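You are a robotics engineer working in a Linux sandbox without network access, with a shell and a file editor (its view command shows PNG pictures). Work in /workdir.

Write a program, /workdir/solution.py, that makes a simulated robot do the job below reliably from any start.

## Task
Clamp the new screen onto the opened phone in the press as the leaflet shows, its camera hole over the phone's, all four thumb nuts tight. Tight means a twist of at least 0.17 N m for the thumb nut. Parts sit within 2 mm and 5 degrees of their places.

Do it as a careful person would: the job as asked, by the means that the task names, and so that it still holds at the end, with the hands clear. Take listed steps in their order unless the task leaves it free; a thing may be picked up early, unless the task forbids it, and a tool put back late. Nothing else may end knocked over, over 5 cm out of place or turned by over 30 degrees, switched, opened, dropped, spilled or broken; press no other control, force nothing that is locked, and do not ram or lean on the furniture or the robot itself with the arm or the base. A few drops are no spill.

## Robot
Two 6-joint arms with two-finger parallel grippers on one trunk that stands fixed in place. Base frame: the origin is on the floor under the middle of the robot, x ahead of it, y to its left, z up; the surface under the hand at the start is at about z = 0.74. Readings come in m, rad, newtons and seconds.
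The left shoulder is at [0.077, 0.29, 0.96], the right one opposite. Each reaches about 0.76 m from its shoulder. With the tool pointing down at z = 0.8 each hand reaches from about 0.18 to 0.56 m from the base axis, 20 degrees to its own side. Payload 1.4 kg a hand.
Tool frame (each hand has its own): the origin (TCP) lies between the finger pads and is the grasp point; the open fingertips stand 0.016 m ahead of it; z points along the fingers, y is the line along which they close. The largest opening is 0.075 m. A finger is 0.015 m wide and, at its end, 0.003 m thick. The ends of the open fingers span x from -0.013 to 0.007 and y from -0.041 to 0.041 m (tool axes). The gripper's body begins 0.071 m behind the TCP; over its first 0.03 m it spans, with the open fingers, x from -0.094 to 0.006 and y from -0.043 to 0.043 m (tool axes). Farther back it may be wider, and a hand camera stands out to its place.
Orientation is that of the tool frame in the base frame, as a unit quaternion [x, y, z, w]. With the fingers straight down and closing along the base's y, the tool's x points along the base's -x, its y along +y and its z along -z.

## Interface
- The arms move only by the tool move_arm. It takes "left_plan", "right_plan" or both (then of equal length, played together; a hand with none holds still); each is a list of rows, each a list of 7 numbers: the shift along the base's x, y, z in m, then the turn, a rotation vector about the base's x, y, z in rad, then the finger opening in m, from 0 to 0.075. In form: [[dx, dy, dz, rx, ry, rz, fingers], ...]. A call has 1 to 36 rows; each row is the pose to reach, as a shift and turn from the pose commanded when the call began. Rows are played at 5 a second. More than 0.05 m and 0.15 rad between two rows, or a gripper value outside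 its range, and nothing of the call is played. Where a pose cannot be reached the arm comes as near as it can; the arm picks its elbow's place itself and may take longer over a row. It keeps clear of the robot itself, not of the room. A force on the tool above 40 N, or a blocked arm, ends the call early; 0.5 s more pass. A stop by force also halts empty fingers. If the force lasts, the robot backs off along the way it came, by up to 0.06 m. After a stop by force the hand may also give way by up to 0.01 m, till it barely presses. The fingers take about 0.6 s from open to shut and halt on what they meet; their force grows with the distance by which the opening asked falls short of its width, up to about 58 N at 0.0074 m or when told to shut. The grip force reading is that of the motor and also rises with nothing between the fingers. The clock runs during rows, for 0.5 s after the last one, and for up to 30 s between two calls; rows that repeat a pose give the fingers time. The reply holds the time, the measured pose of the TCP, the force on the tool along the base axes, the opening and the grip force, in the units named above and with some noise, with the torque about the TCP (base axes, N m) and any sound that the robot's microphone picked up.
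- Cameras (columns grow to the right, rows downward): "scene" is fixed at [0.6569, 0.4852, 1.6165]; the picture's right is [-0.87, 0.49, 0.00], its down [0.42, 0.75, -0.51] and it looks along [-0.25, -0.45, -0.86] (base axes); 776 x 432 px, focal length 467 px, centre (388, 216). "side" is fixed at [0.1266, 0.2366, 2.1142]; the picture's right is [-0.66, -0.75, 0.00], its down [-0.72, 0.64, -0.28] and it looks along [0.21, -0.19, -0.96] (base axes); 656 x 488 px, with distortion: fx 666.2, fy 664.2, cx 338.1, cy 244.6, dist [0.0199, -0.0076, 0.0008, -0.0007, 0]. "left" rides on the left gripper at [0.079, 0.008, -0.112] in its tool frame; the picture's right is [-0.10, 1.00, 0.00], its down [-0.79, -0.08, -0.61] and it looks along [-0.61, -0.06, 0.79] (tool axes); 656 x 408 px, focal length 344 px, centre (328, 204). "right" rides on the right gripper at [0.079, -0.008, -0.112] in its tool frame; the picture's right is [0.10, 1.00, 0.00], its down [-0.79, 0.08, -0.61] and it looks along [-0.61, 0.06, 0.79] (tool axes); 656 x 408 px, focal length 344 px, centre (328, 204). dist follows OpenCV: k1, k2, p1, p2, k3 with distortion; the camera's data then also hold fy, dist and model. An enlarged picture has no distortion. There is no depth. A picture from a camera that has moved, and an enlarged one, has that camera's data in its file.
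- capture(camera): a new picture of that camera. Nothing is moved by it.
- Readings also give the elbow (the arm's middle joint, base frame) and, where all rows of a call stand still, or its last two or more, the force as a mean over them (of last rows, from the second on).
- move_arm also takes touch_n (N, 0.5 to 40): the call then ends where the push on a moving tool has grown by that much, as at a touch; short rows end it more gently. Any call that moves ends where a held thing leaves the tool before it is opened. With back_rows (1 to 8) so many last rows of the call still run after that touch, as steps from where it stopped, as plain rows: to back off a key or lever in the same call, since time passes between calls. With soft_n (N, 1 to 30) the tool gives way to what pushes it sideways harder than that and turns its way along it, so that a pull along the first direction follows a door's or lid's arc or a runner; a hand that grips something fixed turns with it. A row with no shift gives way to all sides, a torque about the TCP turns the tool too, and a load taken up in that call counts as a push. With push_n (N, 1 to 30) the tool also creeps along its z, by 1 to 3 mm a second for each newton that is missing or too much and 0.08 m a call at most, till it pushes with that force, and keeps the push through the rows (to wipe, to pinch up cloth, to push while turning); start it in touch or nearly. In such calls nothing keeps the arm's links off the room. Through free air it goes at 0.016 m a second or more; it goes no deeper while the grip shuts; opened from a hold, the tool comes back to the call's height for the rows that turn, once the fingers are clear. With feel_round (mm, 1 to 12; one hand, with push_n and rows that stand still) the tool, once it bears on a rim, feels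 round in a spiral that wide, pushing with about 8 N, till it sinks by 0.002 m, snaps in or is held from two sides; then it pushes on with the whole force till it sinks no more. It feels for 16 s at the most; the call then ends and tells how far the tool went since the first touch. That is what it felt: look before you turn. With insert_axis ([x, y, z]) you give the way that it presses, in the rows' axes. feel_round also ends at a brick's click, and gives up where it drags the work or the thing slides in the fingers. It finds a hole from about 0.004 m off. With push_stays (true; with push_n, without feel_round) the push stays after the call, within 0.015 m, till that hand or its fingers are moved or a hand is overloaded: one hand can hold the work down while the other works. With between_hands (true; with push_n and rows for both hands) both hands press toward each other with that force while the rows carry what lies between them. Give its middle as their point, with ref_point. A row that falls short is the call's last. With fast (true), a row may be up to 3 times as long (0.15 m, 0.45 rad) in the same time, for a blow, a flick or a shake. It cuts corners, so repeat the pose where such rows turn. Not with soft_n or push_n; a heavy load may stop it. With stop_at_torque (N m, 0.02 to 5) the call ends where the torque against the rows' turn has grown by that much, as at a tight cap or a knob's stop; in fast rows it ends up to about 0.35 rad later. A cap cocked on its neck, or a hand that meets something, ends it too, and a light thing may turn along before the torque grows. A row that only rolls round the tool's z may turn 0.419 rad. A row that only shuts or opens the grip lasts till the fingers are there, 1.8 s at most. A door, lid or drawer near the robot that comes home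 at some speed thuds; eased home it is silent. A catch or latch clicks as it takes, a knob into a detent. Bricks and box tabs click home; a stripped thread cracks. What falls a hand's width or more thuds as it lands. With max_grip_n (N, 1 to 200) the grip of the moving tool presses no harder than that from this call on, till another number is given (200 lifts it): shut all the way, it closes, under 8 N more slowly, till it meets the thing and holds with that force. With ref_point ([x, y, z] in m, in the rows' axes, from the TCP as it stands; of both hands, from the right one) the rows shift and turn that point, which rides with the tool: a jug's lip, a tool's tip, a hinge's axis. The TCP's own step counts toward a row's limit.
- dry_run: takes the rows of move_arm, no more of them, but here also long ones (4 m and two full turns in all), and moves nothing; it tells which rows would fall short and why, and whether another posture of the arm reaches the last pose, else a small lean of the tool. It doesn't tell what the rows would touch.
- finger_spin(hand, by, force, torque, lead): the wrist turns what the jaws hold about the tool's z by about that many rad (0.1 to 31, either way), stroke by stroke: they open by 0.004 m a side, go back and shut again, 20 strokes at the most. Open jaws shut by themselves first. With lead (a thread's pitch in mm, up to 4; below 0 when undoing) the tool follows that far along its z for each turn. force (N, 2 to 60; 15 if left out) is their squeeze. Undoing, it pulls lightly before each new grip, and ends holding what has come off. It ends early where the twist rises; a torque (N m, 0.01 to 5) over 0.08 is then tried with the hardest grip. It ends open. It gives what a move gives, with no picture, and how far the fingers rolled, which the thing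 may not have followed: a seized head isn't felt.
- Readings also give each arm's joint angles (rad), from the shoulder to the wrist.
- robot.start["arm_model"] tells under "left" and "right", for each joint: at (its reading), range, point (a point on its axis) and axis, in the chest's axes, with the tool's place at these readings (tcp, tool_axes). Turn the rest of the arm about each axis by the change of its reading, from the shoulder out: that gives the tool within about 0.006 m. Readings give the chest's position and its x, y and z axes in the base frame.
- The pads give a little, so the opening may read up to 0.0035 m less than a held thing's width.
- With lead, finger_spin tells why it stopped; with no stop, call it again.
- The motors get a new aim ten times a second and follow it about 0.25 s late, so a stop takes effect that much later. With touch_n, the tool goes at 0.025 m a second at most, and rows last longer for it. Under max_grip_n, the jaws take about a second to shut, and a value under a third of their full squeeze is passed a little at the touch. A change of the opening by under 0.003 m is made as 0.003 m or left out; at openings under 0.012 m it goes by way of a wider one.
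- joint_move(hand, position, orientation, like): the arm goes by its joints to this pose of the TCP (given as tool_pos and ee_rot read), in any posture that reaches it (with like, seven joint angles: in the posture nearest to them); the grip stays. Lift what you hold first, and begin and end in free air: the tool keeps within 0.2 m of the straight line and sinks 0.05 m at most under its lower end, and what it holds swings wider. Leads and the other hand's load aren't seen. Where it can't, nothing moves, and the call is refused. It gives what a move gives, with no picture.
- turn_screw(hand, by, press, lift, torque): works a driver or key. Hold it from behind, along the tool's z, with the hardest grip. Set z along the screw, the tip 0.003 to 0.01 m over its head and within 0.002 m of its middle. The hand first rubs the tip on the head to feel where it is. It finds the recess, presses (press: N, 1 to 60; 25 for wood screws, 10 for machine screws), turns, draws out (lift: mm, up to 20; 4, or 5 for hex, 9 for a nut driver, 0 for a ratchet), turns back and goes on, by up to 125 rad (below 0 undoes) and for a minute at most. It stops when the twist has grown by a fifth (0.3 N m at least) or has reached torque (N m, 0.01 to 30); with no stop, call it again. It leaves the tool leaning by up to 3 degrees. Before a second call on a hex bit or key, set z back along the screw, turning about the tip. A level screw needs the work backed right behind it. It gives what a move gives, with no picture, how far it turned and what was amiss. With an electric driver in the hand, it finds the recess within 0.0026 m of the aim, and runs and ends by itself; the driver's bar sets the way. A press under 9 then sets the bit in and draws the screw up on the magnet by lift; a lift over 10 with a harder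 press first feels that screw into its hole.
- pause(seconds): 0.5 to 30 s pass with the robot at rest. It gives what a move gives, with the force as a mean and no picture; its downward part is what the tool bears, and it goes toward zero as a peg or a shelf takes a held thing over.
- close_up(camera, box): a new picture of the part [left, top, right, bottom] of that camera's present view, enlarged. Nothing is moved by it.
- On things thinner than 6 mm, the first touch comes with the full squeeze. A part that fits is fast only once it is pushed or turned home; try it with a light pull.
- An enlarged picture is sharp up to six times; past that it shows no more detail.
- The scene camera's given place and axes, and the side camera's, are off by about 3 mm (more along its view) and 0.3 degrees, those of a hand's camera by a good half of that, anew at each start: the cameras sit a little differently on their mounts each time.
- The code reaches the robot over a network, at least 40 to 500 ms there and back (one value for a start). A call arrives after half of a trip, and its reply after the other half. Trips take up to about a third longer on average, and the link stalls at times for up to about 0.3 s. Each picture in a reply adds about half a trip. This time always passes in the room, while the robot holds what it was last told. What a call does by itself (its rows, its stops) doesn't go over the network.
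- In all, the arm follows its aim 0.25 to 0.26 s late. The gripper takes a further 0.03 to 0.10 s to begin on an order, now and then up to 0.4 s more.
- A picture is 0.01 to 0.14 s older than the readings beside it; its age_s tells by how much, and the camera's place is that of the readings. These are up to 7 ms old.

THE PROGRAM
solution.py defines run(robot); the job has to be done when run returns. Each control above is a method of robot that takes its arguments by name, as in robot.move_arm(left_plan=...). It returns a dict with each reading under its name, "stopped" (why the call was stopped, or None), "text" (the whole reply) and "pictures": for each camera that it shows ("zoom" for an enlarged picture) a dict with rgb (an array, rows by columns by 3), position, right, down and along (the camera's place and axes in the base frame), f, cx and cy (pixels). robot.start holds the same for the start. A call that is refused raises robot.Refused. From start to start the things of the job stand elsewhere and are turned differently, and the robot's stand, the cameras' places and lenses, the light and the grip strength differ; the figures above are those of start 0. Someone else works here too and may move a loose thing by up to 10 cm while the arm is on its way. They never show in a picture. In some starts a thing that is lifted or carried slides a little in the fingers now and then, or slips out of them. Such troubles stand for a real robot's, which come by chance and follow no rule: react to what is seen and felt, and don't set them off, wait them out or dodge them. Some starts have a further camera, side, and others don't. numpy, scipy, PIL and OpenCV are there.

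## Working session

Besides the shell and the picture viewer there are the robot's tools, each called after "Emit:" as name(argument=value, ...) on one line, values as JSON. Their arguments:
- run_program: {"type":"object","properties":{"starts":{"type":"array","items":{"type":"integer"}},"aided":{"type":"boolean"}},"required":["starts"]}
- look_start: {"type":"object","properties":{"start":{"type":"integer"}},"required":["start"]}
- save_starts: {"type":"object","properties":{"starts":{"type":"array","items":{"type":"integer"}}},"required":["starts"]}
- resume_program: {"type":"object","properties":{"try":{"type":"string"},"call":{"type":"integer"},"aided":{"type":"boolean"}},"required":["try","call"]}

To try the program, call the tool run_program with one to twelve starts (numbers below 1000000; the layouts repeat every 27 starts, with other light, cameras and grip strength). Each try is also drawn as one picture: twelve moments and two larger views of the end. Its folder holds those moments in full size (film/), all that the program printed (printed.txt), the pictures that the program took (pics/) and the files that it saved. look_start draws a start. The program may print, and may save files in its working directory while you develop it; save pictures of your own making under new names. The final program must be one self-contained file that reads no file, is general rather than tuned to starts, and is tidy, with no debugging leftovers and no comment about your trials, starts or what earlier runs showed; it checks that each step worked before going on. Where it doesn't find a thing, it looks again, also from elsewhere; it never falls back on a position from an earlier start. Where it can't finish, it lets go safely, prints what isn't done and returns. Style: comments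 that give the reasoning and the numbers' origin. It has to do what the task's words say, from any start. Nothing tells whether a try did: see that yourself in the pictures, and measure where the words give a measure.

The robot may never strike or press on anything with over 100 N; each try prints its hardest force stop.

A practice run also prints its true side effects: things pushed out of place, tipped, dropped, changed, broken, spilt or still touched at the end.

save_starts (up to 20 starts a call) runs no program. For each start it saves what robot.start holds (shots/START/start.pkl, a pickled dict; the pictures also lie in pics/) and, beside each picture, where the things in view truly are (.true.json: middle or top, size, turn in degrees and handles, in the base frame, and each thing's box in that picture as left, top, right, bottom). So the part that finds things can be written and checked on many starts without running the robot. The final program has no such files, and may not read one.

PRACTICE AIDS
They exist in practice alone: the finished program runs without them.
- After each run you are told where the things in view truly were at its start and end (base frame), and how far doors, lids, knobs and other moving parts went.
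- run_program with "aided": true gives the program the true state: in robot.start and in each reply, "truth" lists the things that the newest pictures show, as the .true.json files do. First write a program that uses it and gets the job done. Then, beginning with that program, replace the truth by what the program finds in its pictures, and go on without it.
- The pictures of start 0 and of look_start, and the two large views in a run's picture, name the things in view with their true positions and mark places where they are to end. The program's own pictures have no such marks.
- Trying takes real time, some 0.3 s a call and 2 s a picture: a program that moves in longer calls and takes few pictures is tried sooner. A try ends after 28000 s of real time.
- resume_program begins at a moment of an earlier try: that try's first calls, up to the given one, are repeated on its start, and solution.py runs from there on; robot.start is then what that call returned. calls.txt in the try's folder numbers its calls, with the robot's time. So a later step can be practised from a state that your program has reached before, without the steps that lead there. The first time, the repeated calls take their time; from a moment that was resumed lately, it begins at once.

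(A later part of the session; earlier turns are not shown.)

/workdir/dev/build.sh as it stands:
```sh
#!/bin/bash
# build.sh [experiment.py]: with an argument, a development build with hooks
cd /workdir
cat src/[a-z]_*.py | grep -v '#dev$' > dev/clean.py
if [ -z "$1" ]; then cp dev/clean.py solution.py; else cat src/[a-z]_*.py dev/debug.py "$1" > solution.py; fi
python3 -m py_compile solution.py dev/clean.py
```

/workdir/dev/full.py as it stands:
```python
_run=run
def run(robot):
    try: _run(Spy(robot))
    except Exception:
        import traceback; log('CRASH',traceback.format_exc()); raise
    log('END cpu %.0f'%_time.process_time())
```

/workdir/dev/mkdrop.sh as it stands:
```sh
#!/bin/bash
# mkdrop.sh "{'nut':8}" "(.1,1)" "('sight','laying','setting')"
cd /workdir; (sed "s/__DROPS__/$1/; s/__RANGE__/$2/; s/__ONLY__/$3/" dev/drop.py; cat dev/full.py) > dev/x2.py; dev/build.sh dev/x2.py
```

```bash
cd /workdir; cat dev/t7.py; cat dev/par.sh; cat dev/sv.py; cat dev/sv_before.txt | head -40
```

```text
# plans the righting of the tumbled nuts that were recorded
import sys; half=int(sys.argv[1]); __name__='x'
exec(open('/workdir/dev/sv.py').read())
import re
def lean(P): return np.degrees(np.arctan2(-np.cross(P.R[:,1],[0,0,1])@-P.R[:,2],-P.R[2,2]))
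for run in ['/workdir/runs/042_start%d'%s for s in (31,32,33,39)][half::2]:
    E={e[0]:e for e in episodes(run)}
    for l in open(run+'/log.txt'):
        if 'FELL' not in l or "'tilt', 0," in l.split('), (')[0]: continue
        c=int(re.match(r'\[ *\d+\| *(\d+)',l).group(1)); B=bench_at(run,E[c]); view=B.scene_view(); B.find(view,'parts tray'); B.upset={'nut'}; B.find(view,'nut')
        for t in [t for t in B.things if t.askew][:1]:
            t0=time.time(); out=[]; old=t.pose
            for k in range(4):
                try: arm,g,a,b=plan_righting(B,t)
                except Trouble as e: out.append(str(e)); break
                out.append('%s t%.0f lean %.0f c%.1f o%.0f -> t%.0f lean %.0f c%.1f'%(arm.hand[0],t.pose.tilt/DEG,lean(t.pose@g),a.cost,a.opening/MM,b.pose.tilt/DEG,lean(b.pose@g),b.cost))
                tl=b.pose.tilt; want=round(tl/(90*DEG))*90*DEG; ax=np.cross([0,0,1],b.pose.R[:,2]); R=turn(ax/np.linalg.norm(ax)*(want-tl))@b.pose.R
                P=Pose(b.pose.p,R); t.pose=P.raised(TABLE-P(HOLDS['nut'].skin)[:,2].min())
                if not t.askew: break
            print(run[-2:],'%4d'%c,mm(old.p-B.bed.pose.p),' | '.join(out),'%.0fs'%(time.time()-t0),flush=True)
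#!/bin/bash
cd /workdir; f=$1; shift; python3 $f 0 "$@" > dev/o0.txt 2>&1 & python3 $f 1 "$@" > dev/o1.txt 2>&1; wait; sort dev/o0.txt dev/o1.txt
# offline replay of the scene surveys of recorded runs
exec(open('/workdir/dev/rl.py').read())
import sys,os
def episodes(run):
    calls=[(int(l.split()[0]),l.split()[-1]) for l in open(run+'/calls.txt') if l.split()[0].isdigit()]
    files=sorted((f for f in glob.glob(run+'/pics/*.png') if '/000_' not in f),key=lambda f:int(f.split('/')[-1].split('_')[0]))
    shots=[c for c,n in calls if n in('capture','close_up')]; F=dict(zip(shots,files[len(files)-len(shots):])); out=[]
    for c in shots:
        if F[c].endswith('_scene.png'):
            z=[]; k=c+1
            while k in F and F[k].endswith('_zoom.png'): z.append(F[k]); k+=1
            out.append((c,F[c],z))
    return out
class Stub:
    def __init__(s,run,scene,zooms):
        s.start=pickle.load(open(run+'/state_start.pkl','rb')); s.scene=load(scene); s.zooms=[load(z) for z in zooms]; s.fake=0
    def capture(s,camera): return {'pictures':{'scene':s.scene}}
    def close_up(s,camera,box):
        best=(0,None); S=s.scene
        for z in s.zooms:
            k=z['f']/S['f']; l,t=S['cx']-z['cx']/k,S['cy']-z['cy']/k; b=[l,t,l+z['rgb'].shape[1]/k,t+z['rgb'].shape[0]/k]
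            i=max(0,min(b[2],box[2])-max(b[0],box[0]))*max(0,min(b[3],box[3])-max(b[1],box[1]))
            u=(b[2]-b[0])*(b[3]-b[1])+(box[2]-box[0])*(box[3]-box[1])-i
            if i/u>best[0]: best=(i/u,z)
        if best[0]>.5: return {'pictures':{'zoom':best[1]}}
        s.fake+=1; h,w=S['rgb'].shape[:2]; k=w/(box[2]-box[0])
        M=np.array([[k,0,(.5-box[0])*k-.5],[0,k,(.5-box[1])*k-.5]])
        return {'pictures':{'zoom':dict(S,rgb=cv2.warpAffine(np.ascontiguousarray(S['rgb']),M,(w,h),flags=cv2.INTER_CUBIC),f=S['f']*k,cx=(S['cx']-box[0])*k,cy=(S['cy']-box[1])*k)}}
def bench_at(run,ep):
    c,scene,zooms=ep; R=Stub(run,scene,zooms)
    st=[s for s in looks(run) if s['call']<c]
    if not st: return Job(R)
    B=rebuild(R,st[-1]); B.things=[t for t in B.things if t.seat]
    for t in B.things: t.pose=t.seat
    for a in B.arms: a.load=None
    return B
if __name__=='__main__':
  for run in sorted(sum([glob.glob('/workdir/runs/%s*'%a) for a in sys.argv[2:]],[]))[int(sys.argv[1])::2]:
    for ep in episodes(run)[:3]:
        B=bench_at(run,ep); view=B.scene_view(); out=[]; J=[]; j0=B.judge
        def judge(*a): r=j0(*a); J.append(r); return r
        B.judge=judge
        for kind in B.missing():
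            del J[:]; n=len(B.things); B.find(view,kind); new=B.things[n:]
            own=[j for j in J if j[1].kind==kind]
            got=[j for j in own if any(np.linalg.norm(j[1].pose.p[:2]-t.pose.p[:2])<.001 and (kind=='bed' or j[1] is t) for t in new)]
            rest=[j for j in own if all(np.linalg.norm(j[1].pose.p[:2]-t.pose.p[:2])>.02 for t in new)]
            s=('!!' if kind in B.missing() else '')+kind[:3]+(' %.2f/%.2f'%min((j[1].presence,j[0]) for j in got) if got else '')
            if rest: s+=' (%.2f/%.2f)'%max((j[1].presence,j[0]) for j in rest)
            if kind in('screen','phone') and new: s+='@%.0f,%.0f,%.0f'%(*(new[0].pose.p[:2]*1000),new[0].pose.yaw/DEG)
            out.append(s)
        print(run[-11:].strip('/'),ep[0],' '.join(out),flush=True)
039_start0 125 par 0.97/1.49 (0.73/1.08) pho 0.97/1.40 (0.74/1.17) scr 0.99/1.70@310,179,60 pho 0.99/1.83@539,249,6 pla 0.95/1.56 nut 0.94/1.70
039_start0 414 par 0.97/1.49 (0.73/1.09) pho 0.97/1.38 (0.73/1.10) nut 0.94/1.68
039_start0 5 bed 0.88/1.47 (0.33/0.51) par 0.97/1.48 (0.73/1.10) pho 0.97/1.41 (0.73/1.15) scr 0.99/1.83@532,258,-85 pho 0.92/1.68@537,249,6 pad 0.98/1.60 pla 0.95/1.59 nut 0.94/1.69
039_start10 120 par 0.97/1.60 pho 0.97/1.53 scr 0.99/1.70@306,2,81 pho 0.99/1.88@520,58,0 pla 0.95/1.73 nut 0.89/1.58
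039_start10 304 par 0.97/1.59 pho 0.84/1.31 (0.72/1.13) nut 0.89/1.57
039_start10 5 bed 0.98/1.64 par 0.97/1.60 pho 0.97/1.49 (0.73/1.16) scr 0.99/1.87@452,103,103 pho 0.99/1.85@520,58,0 pad 0.98/1.67 pla 0.95/1.72 nut 0.88/1.57
039_start12 118 par 0.97/1.62 pho 0.98/1.54 scr 0.98/1.71@354,121,-120 pho 0.99/1.89@526,246,-25 pla 0.96/1.78 nut 0.88/1.50 (0.47/0.76)
039_start12 294 par 0.97/1.63 pho 0.96/1.51 nut 0.88/1.50 (0.27/0.33)
039_start12 5 bed 0.99/1.53 par 0.97/1.62 pho 0.98/1.55 scr 0.99/1.85@579,305,81 pho 0.99/1.89@526,246,-26 pad 0.98/1.70 pla 0.96/1.78 nut 0.88/1.51
039_start14 121 par 0.97/1.54 pho 0.97/1.44 (0.73/1.13) scr 0.99/1.75@360,59,-19 pho 0.99/1.86@530,169,-6 pla 0.96/1.84 nut 0.94/1.68
039_start14 155 par 0.97/1.53 pho 0.97/1.43 (0.73/1.13) scr 0.99/1.74@361,59,-19 pho 0.99/1.85@524,168,-8 pla 0.96/1.84 nut 0.94/1.70
039_start14 5 bed 0.95/1.47 (0.33/0.54) par 0.97/1.53 pho 0.97/1.40 (0.74/1.14) scr 0.99/1.82@491,227,38 pho 0.99/1.88@531,168,-6 pad 0.98/1.62 pla 0.96/1.86 nut 0.94/1.68
039_start15 120 par 0.97/1.64 pho 0.97/1.63 !!scr (0.76/1.43) pho 0.97/1.86@441,177,-3 pla 0.96/1.79 nut 0.90/1.58
039_start15 139 par 0.97/1.35 (0.79/0.97) pho 0.87/1.05 (0.74/1.02) scr 0.99/1.54@311,58,-40 pho 0.88/1.31 (0.39/0.66)@441,178,-3 pla 0.96/1.59 !!nut 0.81/1.05 (0.76/0.99)
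039_start15 5 bed 0.99/1.65 par 0.97/1.65 pho 0.97/1.63 scr 0.92/1.71@499,273,76 pho 0.97/1.84@441,178,-3 pad 0.98/1.67 pla 0.96/1.79 nut 0.89/1.56
039_start18 112 par 0.97/1.42 (0.68/1.10) pho 0.97/1.58 scr 0.99/1.77@359,-0,81 pho 0.99/1.87@543,81,5 pla 0.96/1.82 nut 0.94/1.71
039_start18 277 par 0.97/1.41 (0.68/1.10) pho 0.97/1.49 (0.75/1.09) nut 0.94/1.70
039_start18 5 bed 0.94/1.61 par 0.97/1.42 (0.68/1.10) pho 0.97/1.53 scr 0.99/1.79@506,95,-166 pho 0.98/1.86@543,80,6 pad 0.98/1.60 pla 0.96/1.85 nut 0.94/1.71
039_start4 110 par 0.97/1.66 pho 0.97/1.64 scr 0.99/1.80@301,180,-100 pho 0.99/1.87@469,205,-2 pla 0.95/1.75 nut 0.94/1.62
039_start4 5 bed 0.99/1.67 par 0.97/1.67 pho 0.97/1.63 scr 0.99/1.85@439,256,-69 pho 0.99/1.85@470,205,-2 pad 0.98/1.66 pla 0.95/1.75 nut 0.95/1.63
039_start5 132 par 0.97/1.56 pho 0.97/1.48 (0.74/1.17) scr 0.99/1.72@351,178,-80 pho 0.99/1.82@563,191,1 pla 0.96/1.52 nut 0.94/1.67
039_start5 34 bed 0.80/1.33 (0.40/0.61) par 0.98/1.59 pho 0.97/1.48 (0.74/1.22) scr 0.99/1.84@605,310,21 pho 0.92/1.47 (0.40/0.74)@563,190,1 !!pad (0.65/0.77) pla 0.95/1.53 !!nut 0.82/1.08 (0.80/1.07)
039_start5 5 !!bed (0.79/1.31) par 0.97/1.52 pho 0.96/1.40 (0.74/1.20) scr 0.99/1.82@607,313,21 pho 0.99/1.81@564,193,1 pad 0.98/1.57 pla 0.96/1.51 nut 0.94/1.66
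039_start6 110 par 0.97/1.67 pho 0.98/1.66 scr 0.99/1.70@360,62,61 pho 0.99/1.90@541,166,5 pla 0.96/1.79 nut 0.88/1.55
039_start6 5 bed 0.99/1.71 par 0.97/1.67 pho 0.98/1.66 scr 0.99/1.82@509,187,127 pho 0.98/1.85@538,164,6 pad 0.98/1.70 pla 0.96/1.79 nut 0.89/1.56
039_start8 137 par 0.97/1.75 pho 0.97/1.69 scr 0.99/1.70@364,180,-60 pho 0.99/1.90@562,292,4 pla 0.95/1.79 nut 0.94/1.69
039_start8 287 par 0.97/1.75 pho 0.97/1.70 !!pla (0.41/0.71) nut 0.94/1.69
039_start8 5 bed 0.99/1.74 par 0.97/1.75 pho 0.97/1.67 scr 0.99/1.85@592,273,39 pho 0.98/1.88@560,294,5 pad 0.98/1.70 pla 0.95/1.79 nut 0.94/1.70
041_start28 41 !!par (0.77/0.98) pho 0.97/1.23 (0.53/0.72) scr 0.92/1.42 (0.80/1.19)@472,193,66 pho 0.91/1.45 (0.32/0.53)@520,107,-6 pad 0.98/1.55 pla 0.90/1.25 (0.31/0.56) !!nut 0.89/1.36 (0.74/0.95)
041_start28 5 bed 0.84/1.37 (0.37/0.56) par 0.97/1.37 (0.72/0.97) pho 0.97/1.35 (0.74/0.97) scr 0.92/1.60@470,192,66 pho 0.99/1.82@521,107,-6 pad 0.98/1.57 pla 0.96/1.65 (0.33/0.67) !!nut 0.90/1.39 (0.77/1.19)
041_start28 52 !!par (0.74/0.93) pho 0.97/1.24 (0.53/0.71) scr 0.83/1.31 (0.81/1.13)@473,194,66 pho 0.92/1.45 (0.36/0.53)@520,107,-6 !!pad (0.53/0.63) !!pla (0.31/0.63) !!nut (0.40/0.60)
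041_start29 113 par 0.97/1.54 pho 0.97/1.58 scr 0.99/1.81@314,1,120 pho 0.99/1.90@453,117,-6 pla 0.95/1.63 nut 0.95/1.64
041_start29 5 bed 0.99/1.63 par 0.97/1.54 pho 0.95/1.49 (0.72/1.21) scr 0.99/1.81@515,223,-115 pho 0.99/1.90@452,117,-6 pad 0.98/1.60 pla 0.95/1.63 nut 0.95/1.67
041_start30 111 par 0.97/1.65 pho 0.97/1.65 scr 0.99/1.72@313,70,61 pho 0.99/1.89@532,130,18 pla 0.95/1.68 nut 0.95/1.65
041_start30 271 par 0.97/1.64 pho 0.97/1.65 nut 0.95/1.64
041_start30 5 bed 0.99/1.69 par 0.97/1.64 pho 0.97/1.64 scr 0.99/1.84@489,159,114 pho 0.99/1.84@532,130,18 pad 0.98/1.62 pla 0.95/1.67 nut 0.95/1.66
041_start34 31 !!par (0.67/0.89) pho 0.93/1.29 (0.46/0.68) scr 0.99/1.80@475,175,-40 !!pho (0.72/1.34) !!pad (0.01/0.10) !!pla (0.43/0.66) !!nut (0.50/0.63)
041_start34 45 !!par (0.75/0.89) pho 0.92/1.28 (0.46/0.60) scr 0.99/1.73@475,175,-40 !!pho (0.69/1.10) !!pad (0.71/0.81) pla 0.96/1.46 (0.32/0.60) nut 0.88/1.14 (0.23/0.39)
041_start34 5 bed 0.94/1.55 par 0.97/1.53 pho 0.97/1.43 (0.74/1.13) scr 0.99/1.79@475,175,-40 !!pho (0.70/1.31) pad 0.98/1.61 pla 0.96/1.82 nut 0.94/1.70
041_start35 135 par 0.97/1.68 pho 0.98/1.64 scr 0.95/1.65@360,177,20 pho 0.99/1.89@557,292,5 pla 0.96/1.81 nut 0.90/1.52
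```

```bash
cd /workdir; dev/build.sh dev/full.py; time dev/par.sh dev/t7.py
```

```text
31  312 (10.1 28.4 60.6) l t179 lean 44 c0.0 o36 -> t103 lean -32 c0.0 | l t90 lean 44 c0.0 o36 -> t14 lean -32 c0.0 2s
31  468 (10.4 28.3 61.2) l t179 lean 44 c0.0 o36 -> t104 lean -32 c0.0 | l t90 lean 44 c0.0 o36 -> t14 lean -32 c0.0 3s
31  555 (10.6 27.9 60.9) l t179 lean 44 c0.0 o36 -> t103 lean -32 c0.0 | r t90 lean 44 c0.0 o36 -> t14 lean -32 c0.0 2s
31  593 (10.6 28.0 60.7) l t179 lean 44 c2.5 o26 -> t104 lean -32 c0.0 | l t90 lean 44 c0.0 o36 -> t14 lean -32 c0.0 2s
31  629 (9.9 28.1 61.1) l t179 lean 44 c2.5 o26 -> t104 lean -32 c0.0 | r t90 lean 44 c0.0 o36 -> t14 lean -32 c0.0 2s
32  289 (-35.1 -104.7 15.0) l t161 lean 32 c0.8 o36 -> t97 lean -32 c0.0 | l t90 lean 44 c0.1 o36 -> t14 lean -32 c0.0 1s
32  323 (-35.0 -105.0 15.2) l t160 lean 32 c0.9 o36 -> t96 lean -32 c0.0 | r t90 lean 44 c0.0 o36 -> t14 lean -32 c0.0 1s
32  383 (-34.8 -105.9 15.7) l t159 lean 32 c0.9 o36 -> t96 lean -32 c0.0 | l t90 lean 44 c0.0 o36 -> t14 lean -32 c0.1 1s
32  420 (-35.0 -106.7 15.4) l t159 lean 36 c1.1 o29 -> t91 lean -32 c0.0 | r t90 lean 44 c0.0 o36 -> t14 lean -32 c0.0 1s
32  491 (-35.0 -106.5 15.3) l t159 lean 32 c0.9 o36 -> t96 lean -32 c0.0 | r t90 lean 44 c0.0 o36 -> t14 lean -32 c0.0 1s
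32  573 (-35.0 -106.8 15.3) l t159 lean 32 c0.9 o36 -> t96 lean -32 c0.0 | l t90 lean 44 c0.1 o36 -> t14 lean -32 c0.0 1s
32  608 (-35.0 -106.9 15.3) l t159 lean 32 c0.8 o36 -> t96 lean -32 c0.0 | l t90 lean 44 c0.1 o36 -> t14 lean -32 c0.0 1s
32  687 (-35.0 -106.9 15.4) l t159 lean 32 c0.9 o36 -> t96 lean -32 c0.0 | l t90 lean 44 c0.0 o36 -> t14 lean -32 c0.0 1s
33  328 (-27.6 6.9 60.5) no hand gets at the fallen nut 0s
33  394 (-27.6 6.9 60.5) no hand gets at the fallen nut 0s
33  536 (-29.0 9.1 57.4) l t87 lean 44 c0.3 o36 -> t11 lean -32 c0.0 0s
33  658 (61.5 34.0 60.7) l t179 lean 44 c0.1 o36 -> t105 lean -32 c0.0 | l t90 lean 44 c0.1 o36 -> t14 lean -32 c0.0 2s
39  334 (22.7 24.1 53.7) l t98 lean 44 c0.4 o36 -> t90 lean 36 c0.0 | r t90 lean 44 c0.0 o36 -> t14 lean -32 c0.0 1s
39  402 (-2.9 -65.7 29.9) no hand gets at the fallen nut 1s
39  540 (-3.0 -65.4 29.5) no hand gets at the fallen nut 1s
39  618 (-3.0 -65.5 29.6) no hand gets at the fallen nut 1s
real	1m16.366s
user	2m15.050s
sys	0m1.794s
```

```bash
cd /workdir; time dev/par.sh dev/sv.py 041 039 > dev/sv_after.txt; grep '!!' dev/sv_after.txt; echo; grep -c '!!' dev/sv_before.txt; wc -l dev/sv_after.txt dev/sv_before.txt
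```

```text
039_start5 34 bed 0.80/1.33 (0.40/0.61) par 0.98/1.59 pho 0.97/1.48 (0.74/1.22) scr 0.99/1.84@605,310,21 pho 0.92/1.47 (0.34/0.58)@563,190,1 !!pad (0.67/0.79) pla 0.98/1.66 nut 0.93/1.66
041_start28 52 !!par (0.74/0.93) pho 0.97/1.24 (0.53/0.71) scr 0.83/1.31 (0.80/1.20)@473,194,66 pho 0.92/1.45 (0.38/0.75)@520,107,-6 !!pad (0.54/0.64) pla 0.97/1.35 (0.79/1.08) nut 0.75/0.93 (0.51/0.74)
041_start34 31 !!par (0.67/0.89) pho 0.93/1.29 (0.46/0.68) scr 0.99/1.80@475,175,-40 pho 0.99/1.83@520,165,5 !!pad (0.01/-0.06) !!pla (0.52/0.71) !!nut (0.64/0.82)
041_start34 45 !!par (0.75/0.89) pho 0.92/1.28 (0.48/0.59) scr 0.99/1.73@475,175,-40 pho 0.95/1.51@521,165,5 !!pad (0.71/0.81) pla 0.98/1.55 nut 0.88/1.14

11
   55 dev/sv_after.txt
   55 dev/sv_before.txt
  110 total
real	1m57.515s
user	3m37.444s
sys	0m7.107s
```

```bash
cd /workdir; cp -r src dev/src_043; cat dev/x1.py; grep -H "DUMP laying_in_the_plate" runs/04[12]*/log.txt; cat dev/t8.py | head -30
```

```text
def run(robot):
    run_='/workdir/runs/039_start18'
    with open(run_+'/looks.pkl','rb') as f:
        while True:
            st=_pk.load(f)
            if st['call']==326: break
    R=Spy(robot); R.start=_pk.load(open(run_+'/state_start.pkl','rb'))
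    B=rebuild(R,st); arm=B.arms[1]; arm.note(st['pause'])
    np.set_printoptions(precision=3)
    jm=robot.joint_move
    def spy(**k):
        log('before jm',arm.joints(arm.read),pp(arm.read),_clock[0]); r=jm(**k); log(r['text']); return r
    R.joint_move=spy
    nut=arm.load
    log('start',arm.joints(arm.read),pp(arm.read))
    B.release(arm,.036)
    log('after',arm.joints(arm.read),pp(arm.read),arm.sag)
    nut.pose=nut.seat=B.stud(0)
    B.see(arm,nut)
    B.set_on(1)
    log('sag',arm.sag)
runs/041_start29/log.txt:[ 463|272| 342s] DUMP laying_in_the_plate
runs/041_start30/log.txt:[ 570|258| 446s] DUMP laying_in_the_plate
runs/041_start34/log.txt:[ 546|308| 391s] DUMP laying_in_the_plate
runs/041_start35/log.txt:[ 567|318| 436s] DUMP laying_in_the_plate
runs/041_start36/log.txt:[ 448|269| 330s] DUMP laying_in_the_plate
runs/041_start38/log.txt:[ 591|376| 402s] DUMP laying_in_the_plate
runs/041_start40/log.txt:[ 550|325| 406s] DUMP laying_in_the_plate
runs/041_start43/log.txt:[ 425|266| 313s] DUMP laying_in_the_plate
runs/041_start45/log.txt:[ 457|277| 345s] DUMP laying_in_the_plate
runs/042_start31/log.txt:[ 466|289| 458s] DUMP laying_in_the_plate
runs/042_start32/log.txt:[ 364|265| 340s] DUMP laying_in_the_plate
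runs/042_start33/log.txt:[ 405|271| 379s] DUMP laying_in_the_plate
runs/042_start39/log.txt:[ 472|306| 466s] DUMP laying_in_the_plate
__name__='x'
exec(open('/workdir/dev/sv.py').read())
run='/workdir/runs/041_start28'; T=[]
E=[e for e in episodes(run) if e[0]>91]; print([e[0] for e in E][:8])
L=[s for s in looks(run) if s['call']>91][:6]
def show(B,view,name):
    B.things=[t for t in B.things if t.kind!='pad']; B.upset={'pad'}; J=[]; j0=B.judge
    def judge(*a): r=j0(*a); J.append((r[0],r[1],FITS[-1],a[3])); return r
    B.judge=judge; t0=time.time(); B.find(view,'pad'); m,t,o,lie=max(J,key=lambda j:j[0])
    print(name,'%.2f/%.2f'%(t.presence,m),lie,pp(t.pose),t.pose.R[:,2],'found' if t in B.things else 'no',sorted('%.2f'%j[1].presence for j in J)[-3:],'%.0fs'%(time.time()-t0)); T.extend(draw([o]))
    if t in B.things:
        arm,g,a,b=plan_righting(B,t); print('   ',arm.hand,pp(t.pose@g),a.cost,a.opening,pp(b.pose),b.cost)
B=bench_at(run,E[0]); v=B.scene_view(); B.find(v,'parts tray'); B.find(v,'plate'); show(B,v,'scene')
for st in L:
    B,arm,t,shown=replay(run,st); p=pic(run,st['call']); B.robot=Stub(run,E[0][1],[]); B.robot.scene=p
    B.robot.zooms=[pic(run,c) for c in range(st['call']+2,st['call']+6)]; B.robot.zooms=[z for z in B.robot.zooms if z['rgb'].shape==p['rgb'].shape]
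    show(B,View(p,Body([],arm.pose),arm.lens,arm.hand),arm.hand)
grid(T[:6],3)
```

```bash
cd /workdir; dev/mkdrop.sh "{'nut':3,'pad':2,'phone':1,'screen':1,'plate':1}" "(.1,.95)" "('sight','right','laying','setting on nut 1')"
```

```text
(no output)
```

Emit:
run_program(starts=[54,55,56,58], aided=true)

```text
start 54: the program ran to its end; ended at 158 s after 160 calls; force stops 0; side effects: pr pad is still touched; picture: runs/043_start54/film.png
truly, at the start (base frame, m): red press pad middle [0.515, -0.193, 0.748], turned -95.0 degrees; gold opened phone middle [0.535, 0.25, 0.748], turned -84.0 degrees; white-rimmed screen middle [0.53, 0.26, 0.754], turned -175.0 degrees; clear press plate middle [0.525, -0.085, 0.762], turned -95.0 degrees; thumb nut middle [0.426, -0.033, 0.751], turned -95.0 degrees; thumb nut middle [0.421, -0.085, 0.751], turned -95.0 degrees; thumb nut middle [0.416, -0.137, 0.751], turned -95.0 degrees; thumb nut middle [0.411, -0.189, 0.751], turned -95.0 degrees; blue parts tray middle [0.497, -0.118, 0.745], turned -95.0 degrees; screen press bed middle [0.51, 0.09, 0.769], turned -90.0 degrees; blue parts tray middle [0.531, 0.296, 0.745], turned -84.0 degrees
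truly, at the end (base frame, m): red press pad middle [0.307, 0.007, 0.79], turned -59.0 degrees; gold opened phone middle [0.535, 0.25, 0.748], turned -84.0 degrees; white-rimmed screen middle [0.53, 0.26, 0.754], turned -175.0 degrees; clear press plate middle [0.525, -0.085, 0.762], turned -95.0 degrees; thumb nut middle [0.426, -0.033, 0.751], turned -95.0 degrees; thumb nut middle [0.421, -0.085, 0.751], turned -95.0 degrees; thumb nut middle [0.416, -0.137, 0.751], turned -95.0 degrees; thumb nut middle [0.411, -0.189, 0.751], turned -95.0 degrees; screen press bed middle [0.51, 0.09, 0.769], turned -90.0 degrees; blue parts tray middle [0.497, -0.118, 0.745], turned -95.0 degrees; blue parts tray middle [0.531, 0.296, 0.745], turned -84.0 degrees
Trouble in laying in the pad: dropped on purpose.
Trouble in righting the pad: the pad does not show in the fingers.
Trouble in righting the pad: it found no way there; nothing moved.
Trouble in righting the pad: it found no way there; nothing moved.
Trouble in righting the pad: it found no way there; nothing moved.
Trouble in righting the pad: it found no way there; nothing moved.
Trouble in righting the pad: it found no way there; nothing moved.
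Trouble in righting the pad: it found no way there; nothing moved.
Trouble in righting the pad: it found no way there; nothing moved.
Trouble in righting the pad: it found no way there; nothing moved.
Trouble in righting the pad: it found no way there; nothing moved.
Trouble in righting the pad: it found no way there; nothing moved.
Trouble in righting the pad: it found no way there; nothing moved.
Trouble in righting the pad: it found no way there; nothing moved.
Trouble in clearing the hands: it found no way there; nothing moved.
Trouble in clearing the hands: it found no way there; nothing moved.
Trouble in clearing the hands: it found no way there; nothing moved.
Not done: righting the pad, laying in the pad, laying in the phone, laying in the screen, laying in the plate, setting on nut 1.

start 55: the program ran to its end; ended at 408 s after 528 calls; force stops 0; side effects: none; picture: runs/043_start55/film.png
truly, at the start (base frame, m): red press pad middle [0.513, -0.33, 0.748], turned -90.0 degrees; gold opened phone middle [0.525, 0.112, 0.748], turned -96.0 degrees; white-rimmed screen middle [0.476, 0.198, 0.753], turned -24.0 degrees; clear press plate middle [0.514, -0.222, 0.762], turned -90.0 degrees; thumb nut middle [0.41, -0.179, 0.751], turned -90.0 degrees; thumb nut middle [0.41, -0.231, 0.751], turned -90.0 degrees; thumb nut middle [0.41, -0.283, 0.751], turned -90.0 degrees; thumb nut middle [0.409, -0.335, 0.751], turned -90.0 degrees; blue parts tray middle [0.489, -0.257, 0.745], turned -90.0 degrees; screen press bed middle [0.51, -0.06, 0.769], turned -90.0 degrees; blue parts tray middle [0.53, 0.158, 0.745], turned -96.0 degrees
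truly, at the end (base frame, m): red press pad middle [0.513, -0.33, 0.748], turned -90.0 degrees; gold opened phone middle [0.525, 0.112, 0.748], turned -96.0 degrees; white-rimmed screen middle [0.476, 0.198, 0.753], turned -24.0 degrees; clear press plate middle [0.514, -0.222, 0.762], turned -90.0 degrees; thumb nut middle [0.41, -0.179, 0.751], turned -90.0 degrees; thumb nut middle [0.41, -0.231, 0.751], turned -90.0 degrees; thumb nut middle [0.41, -0.283, 0.751], turned -90.0 degrees; thumb nut middle [0.409, -0.335, 0.751], turned -90.0 degrees; blue parts tray middle [0.489, -0.257, 0.745], turned -90.0 degrees
Trouble in laying in the pad: no arm can bring the pad to its place.
Trouble in laying in the pad: no arm can bring the pad to its place.
Trouble in laying in the pad: no arm can bring the pad to its place.
Trouble in laying in the pad: no arm can bring the pad to its place.
Trouble in laying in the pad: no arm can bring the pad to its place.
Trouble in laying in the pad: no arm can bring the pad to its place.
Trouble in laying in the pad: no arm can bring the pad to its place.
Trouble in laying in the pad: no arm can bring the pad to its place.
Trouble in laying in the pad: no arm can bring the pad to its place.
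Trouble in laying in the pad: no arm can bring the pad to its place.
Trouble in laying in the pad: no arm can bring the pad to its place.
Trouble in laying in the pad: no arm can bring the pad to its place.
Not done: laying in the pad, laying in the phone, laying in the screen, laying in the plate, setting on nut 1.

start 56: the program ran to its end; ended at 223 s after 318 calls; force stops 0; side effects: none; picture: runs/043_start56/film.png
truly, at the start (base frame, m): red press pad middle [0.535, -0.342, 0.748], turned -90.0 degrees; gold opened phone middle [0.451, 0.125, 0.748], turned -96.0 degrees; white-rimmed screen middle [0.514, 0.229, 0.752], turned 155.0 degrees; clear press plate middle [0.535, -0.234, 0.762], turned -90.0 degrees; thumb nut middle [0.431, -0.192, 0.751], turned -90.0 degrees; thumb nut middle [0.431, -0.244, 0.751], turned -90.0 degrees; thumb nut middle [0.431, -0.296, 0.751], turned -90.0 degrees; thumb nut middle [0.431, -0.348, 0.751], turned -90.0 degrees; blue parts tray middle [0.51, -0.27, 0.745], turned -90.0 degrees; blue parts tray middle [0.455, 0.17, 0.745], turned -96.0 degrees; screen press bed middle [0.51, -0.06, 0.769], turned -90.0 degrees
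truly, at the end (base frame, m): red press pad middle [0.54, -0.271, 0.76], turned -90.0 degrees; gold opened phone middle [0.451, 0.125, 0.748], turned -96.0 degrees; white-rimmed screen middle [0.514, 0.229, 0.752], turned 155.0 degrees; clear press plate middle [0.535, -0.234, 0.762], turned -90.0 degrees; thumb nut middle [0.431, -0.192, 0.751], turned -90.0 degrees; thumb nut middle [0.431, -0.244, 0.751], turned -90.0 degrees; thumb nut middle [0.431, -0.296, 0.751], turned -90.0 degrees; thumb nut middle [0.431, -0.348, 0.751], turned -90.0 degrees; blue parts tray middle [0.455, 0.17, 0.745], turned -96.0 degrees; blue parts tray middle [0.51, -0.27, 0.745], turned -90.0 degrees
Trouble in laying in the pad: dropped on purpose.
Trouble in laying in the pad: no arm can bring the pad to its place.
Trouble in laying in the pad: no arm can bring the pad to its place.
Trouble in laying in the pad: no arm can bring the pad to its place.
Trouble in laying in the pad: no arm can bring the pad to its place.
Trouble in laying in the pad: no arm can bring the pad to its place.
Trouble in laying in the pad: no arm can bring the pad to its place.
Trouble in laying in the pad: no arm can bring the pad to its place.
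Trouble in laying in the pad: no arm can bring the pad to its place.
Trouble in laying in the pad: no arm can bring the pad to its place.
Trouble in laying in the pad: no arm can bring the pad to its place.
Trouble in laying in the pad: no arm can bring the pad to its place.
Not done: laying in the pad, laying in the phone, laying in the screen, laying in the plate, setting on nut 1.

start 58: the program ran to its end; ended at 946 s after 769 calls; force stops 0; side effects: none; picture: runs/043_start58/film.png
truly, at the start (base frame, m): red press pad middle [0.526, -0.24, 0.748], turned -84.0 degrees; gold opened phone middle [0.477, 0.195, 0.748], turned -93.0 degrees; white-rimmed screen middle [0.446, 0.247, 0.754], turned -159.0 degrees; clear press plate middle [0.514, -0.133, 0.762], turned -84.0 degrees; thumb nut middle [0.407, -0.102, 0.751], turned -84.0 degrees; thumb nut middle [0.412, -0.154, 0.751], turned -84.0 degrees; thumb nut middle [0.418, -0.206, 0.751], turned -84.0 degrees; thumb nut middle [0.423, -0.257, 0.751], turned -84.0 degrees; screen press bed middle [0.51, 0.04, 0.769], turned -90.0 degrees; blue parts tray middle [0.479, 0.241, 0.745], turned -93.0 degrees; blue parts tray middle [0.494, -0.171, 0.745], turned -84.0 degrees
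truly, at the end (base frame, m): red press pad middle [0.51, 0.04, 0.758], turned -90.0 degrees; gold opened phone middle [0.51, 0.04, 0.766], turned -90.0 degrees; white-rimmed screen middle [0.51, 0.04, 0.772], turned -90.0 degrees; clear press plate middle [0.51, 0.04, 0.792], turned -90.0 degrees; thumb nut middle [0.294, -0.3, 0.752], turned 156.0 degrees; thumb nut middle [0.412, -0.153, 0.751], turned -84.0 degrees; thumb nut middle [0.418, -0.205, 0.751], turned -84.0 degrees; thumb nut middle [0.424, -0.256, 0.751], turned -84.0 degrees; blue parts tray middle [0.479, 0.241, 0.745], turned -93.0 degrees; blue parts tray middle [0.493, -0.169, 0.745], turned -84.0 degrees
Trouble in laying in the pad: dropped on purpose.
Trouble in laying in the pad: dropped on purpose.
Trouble in laying in the phone: dropped on purpose.
Trouble in laying in the screen: dropped on purpose.
Trouble in laying in the plate: dropped on purpose.
Trouble in setting on nut 1: dropped on purpose.
Trouble in righting the nut: the nut does not show in the fingers.
Trouble in righting the nut: row 1 steps farther than a row can; nothing moved.
Trouble in righting the nut: no hand gets at the fallen nut.
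Trouble in righting the nut: no hand gets at the fallen nut.
Trouble in righting the nut: no hand gets at the fallen nut.
Trouble in righting the nut: no hand gets at the fallen nut.
Trouble in righting the nut: no hand gets at the fallen nut.
Trouble in righting the nut: no hand gets at the fallen nut.
Trouble in righting the nut: no hand gets at the fallen nut.
Trouble in righting the nut: no hand gets at the fallen nut.
Trouble in righting the nut: no hand gets at the fallen nut.
Trouble in righting the nut: no hand gets at the fallen nut.
Not done: righting the nut, setting on nut 1.
```

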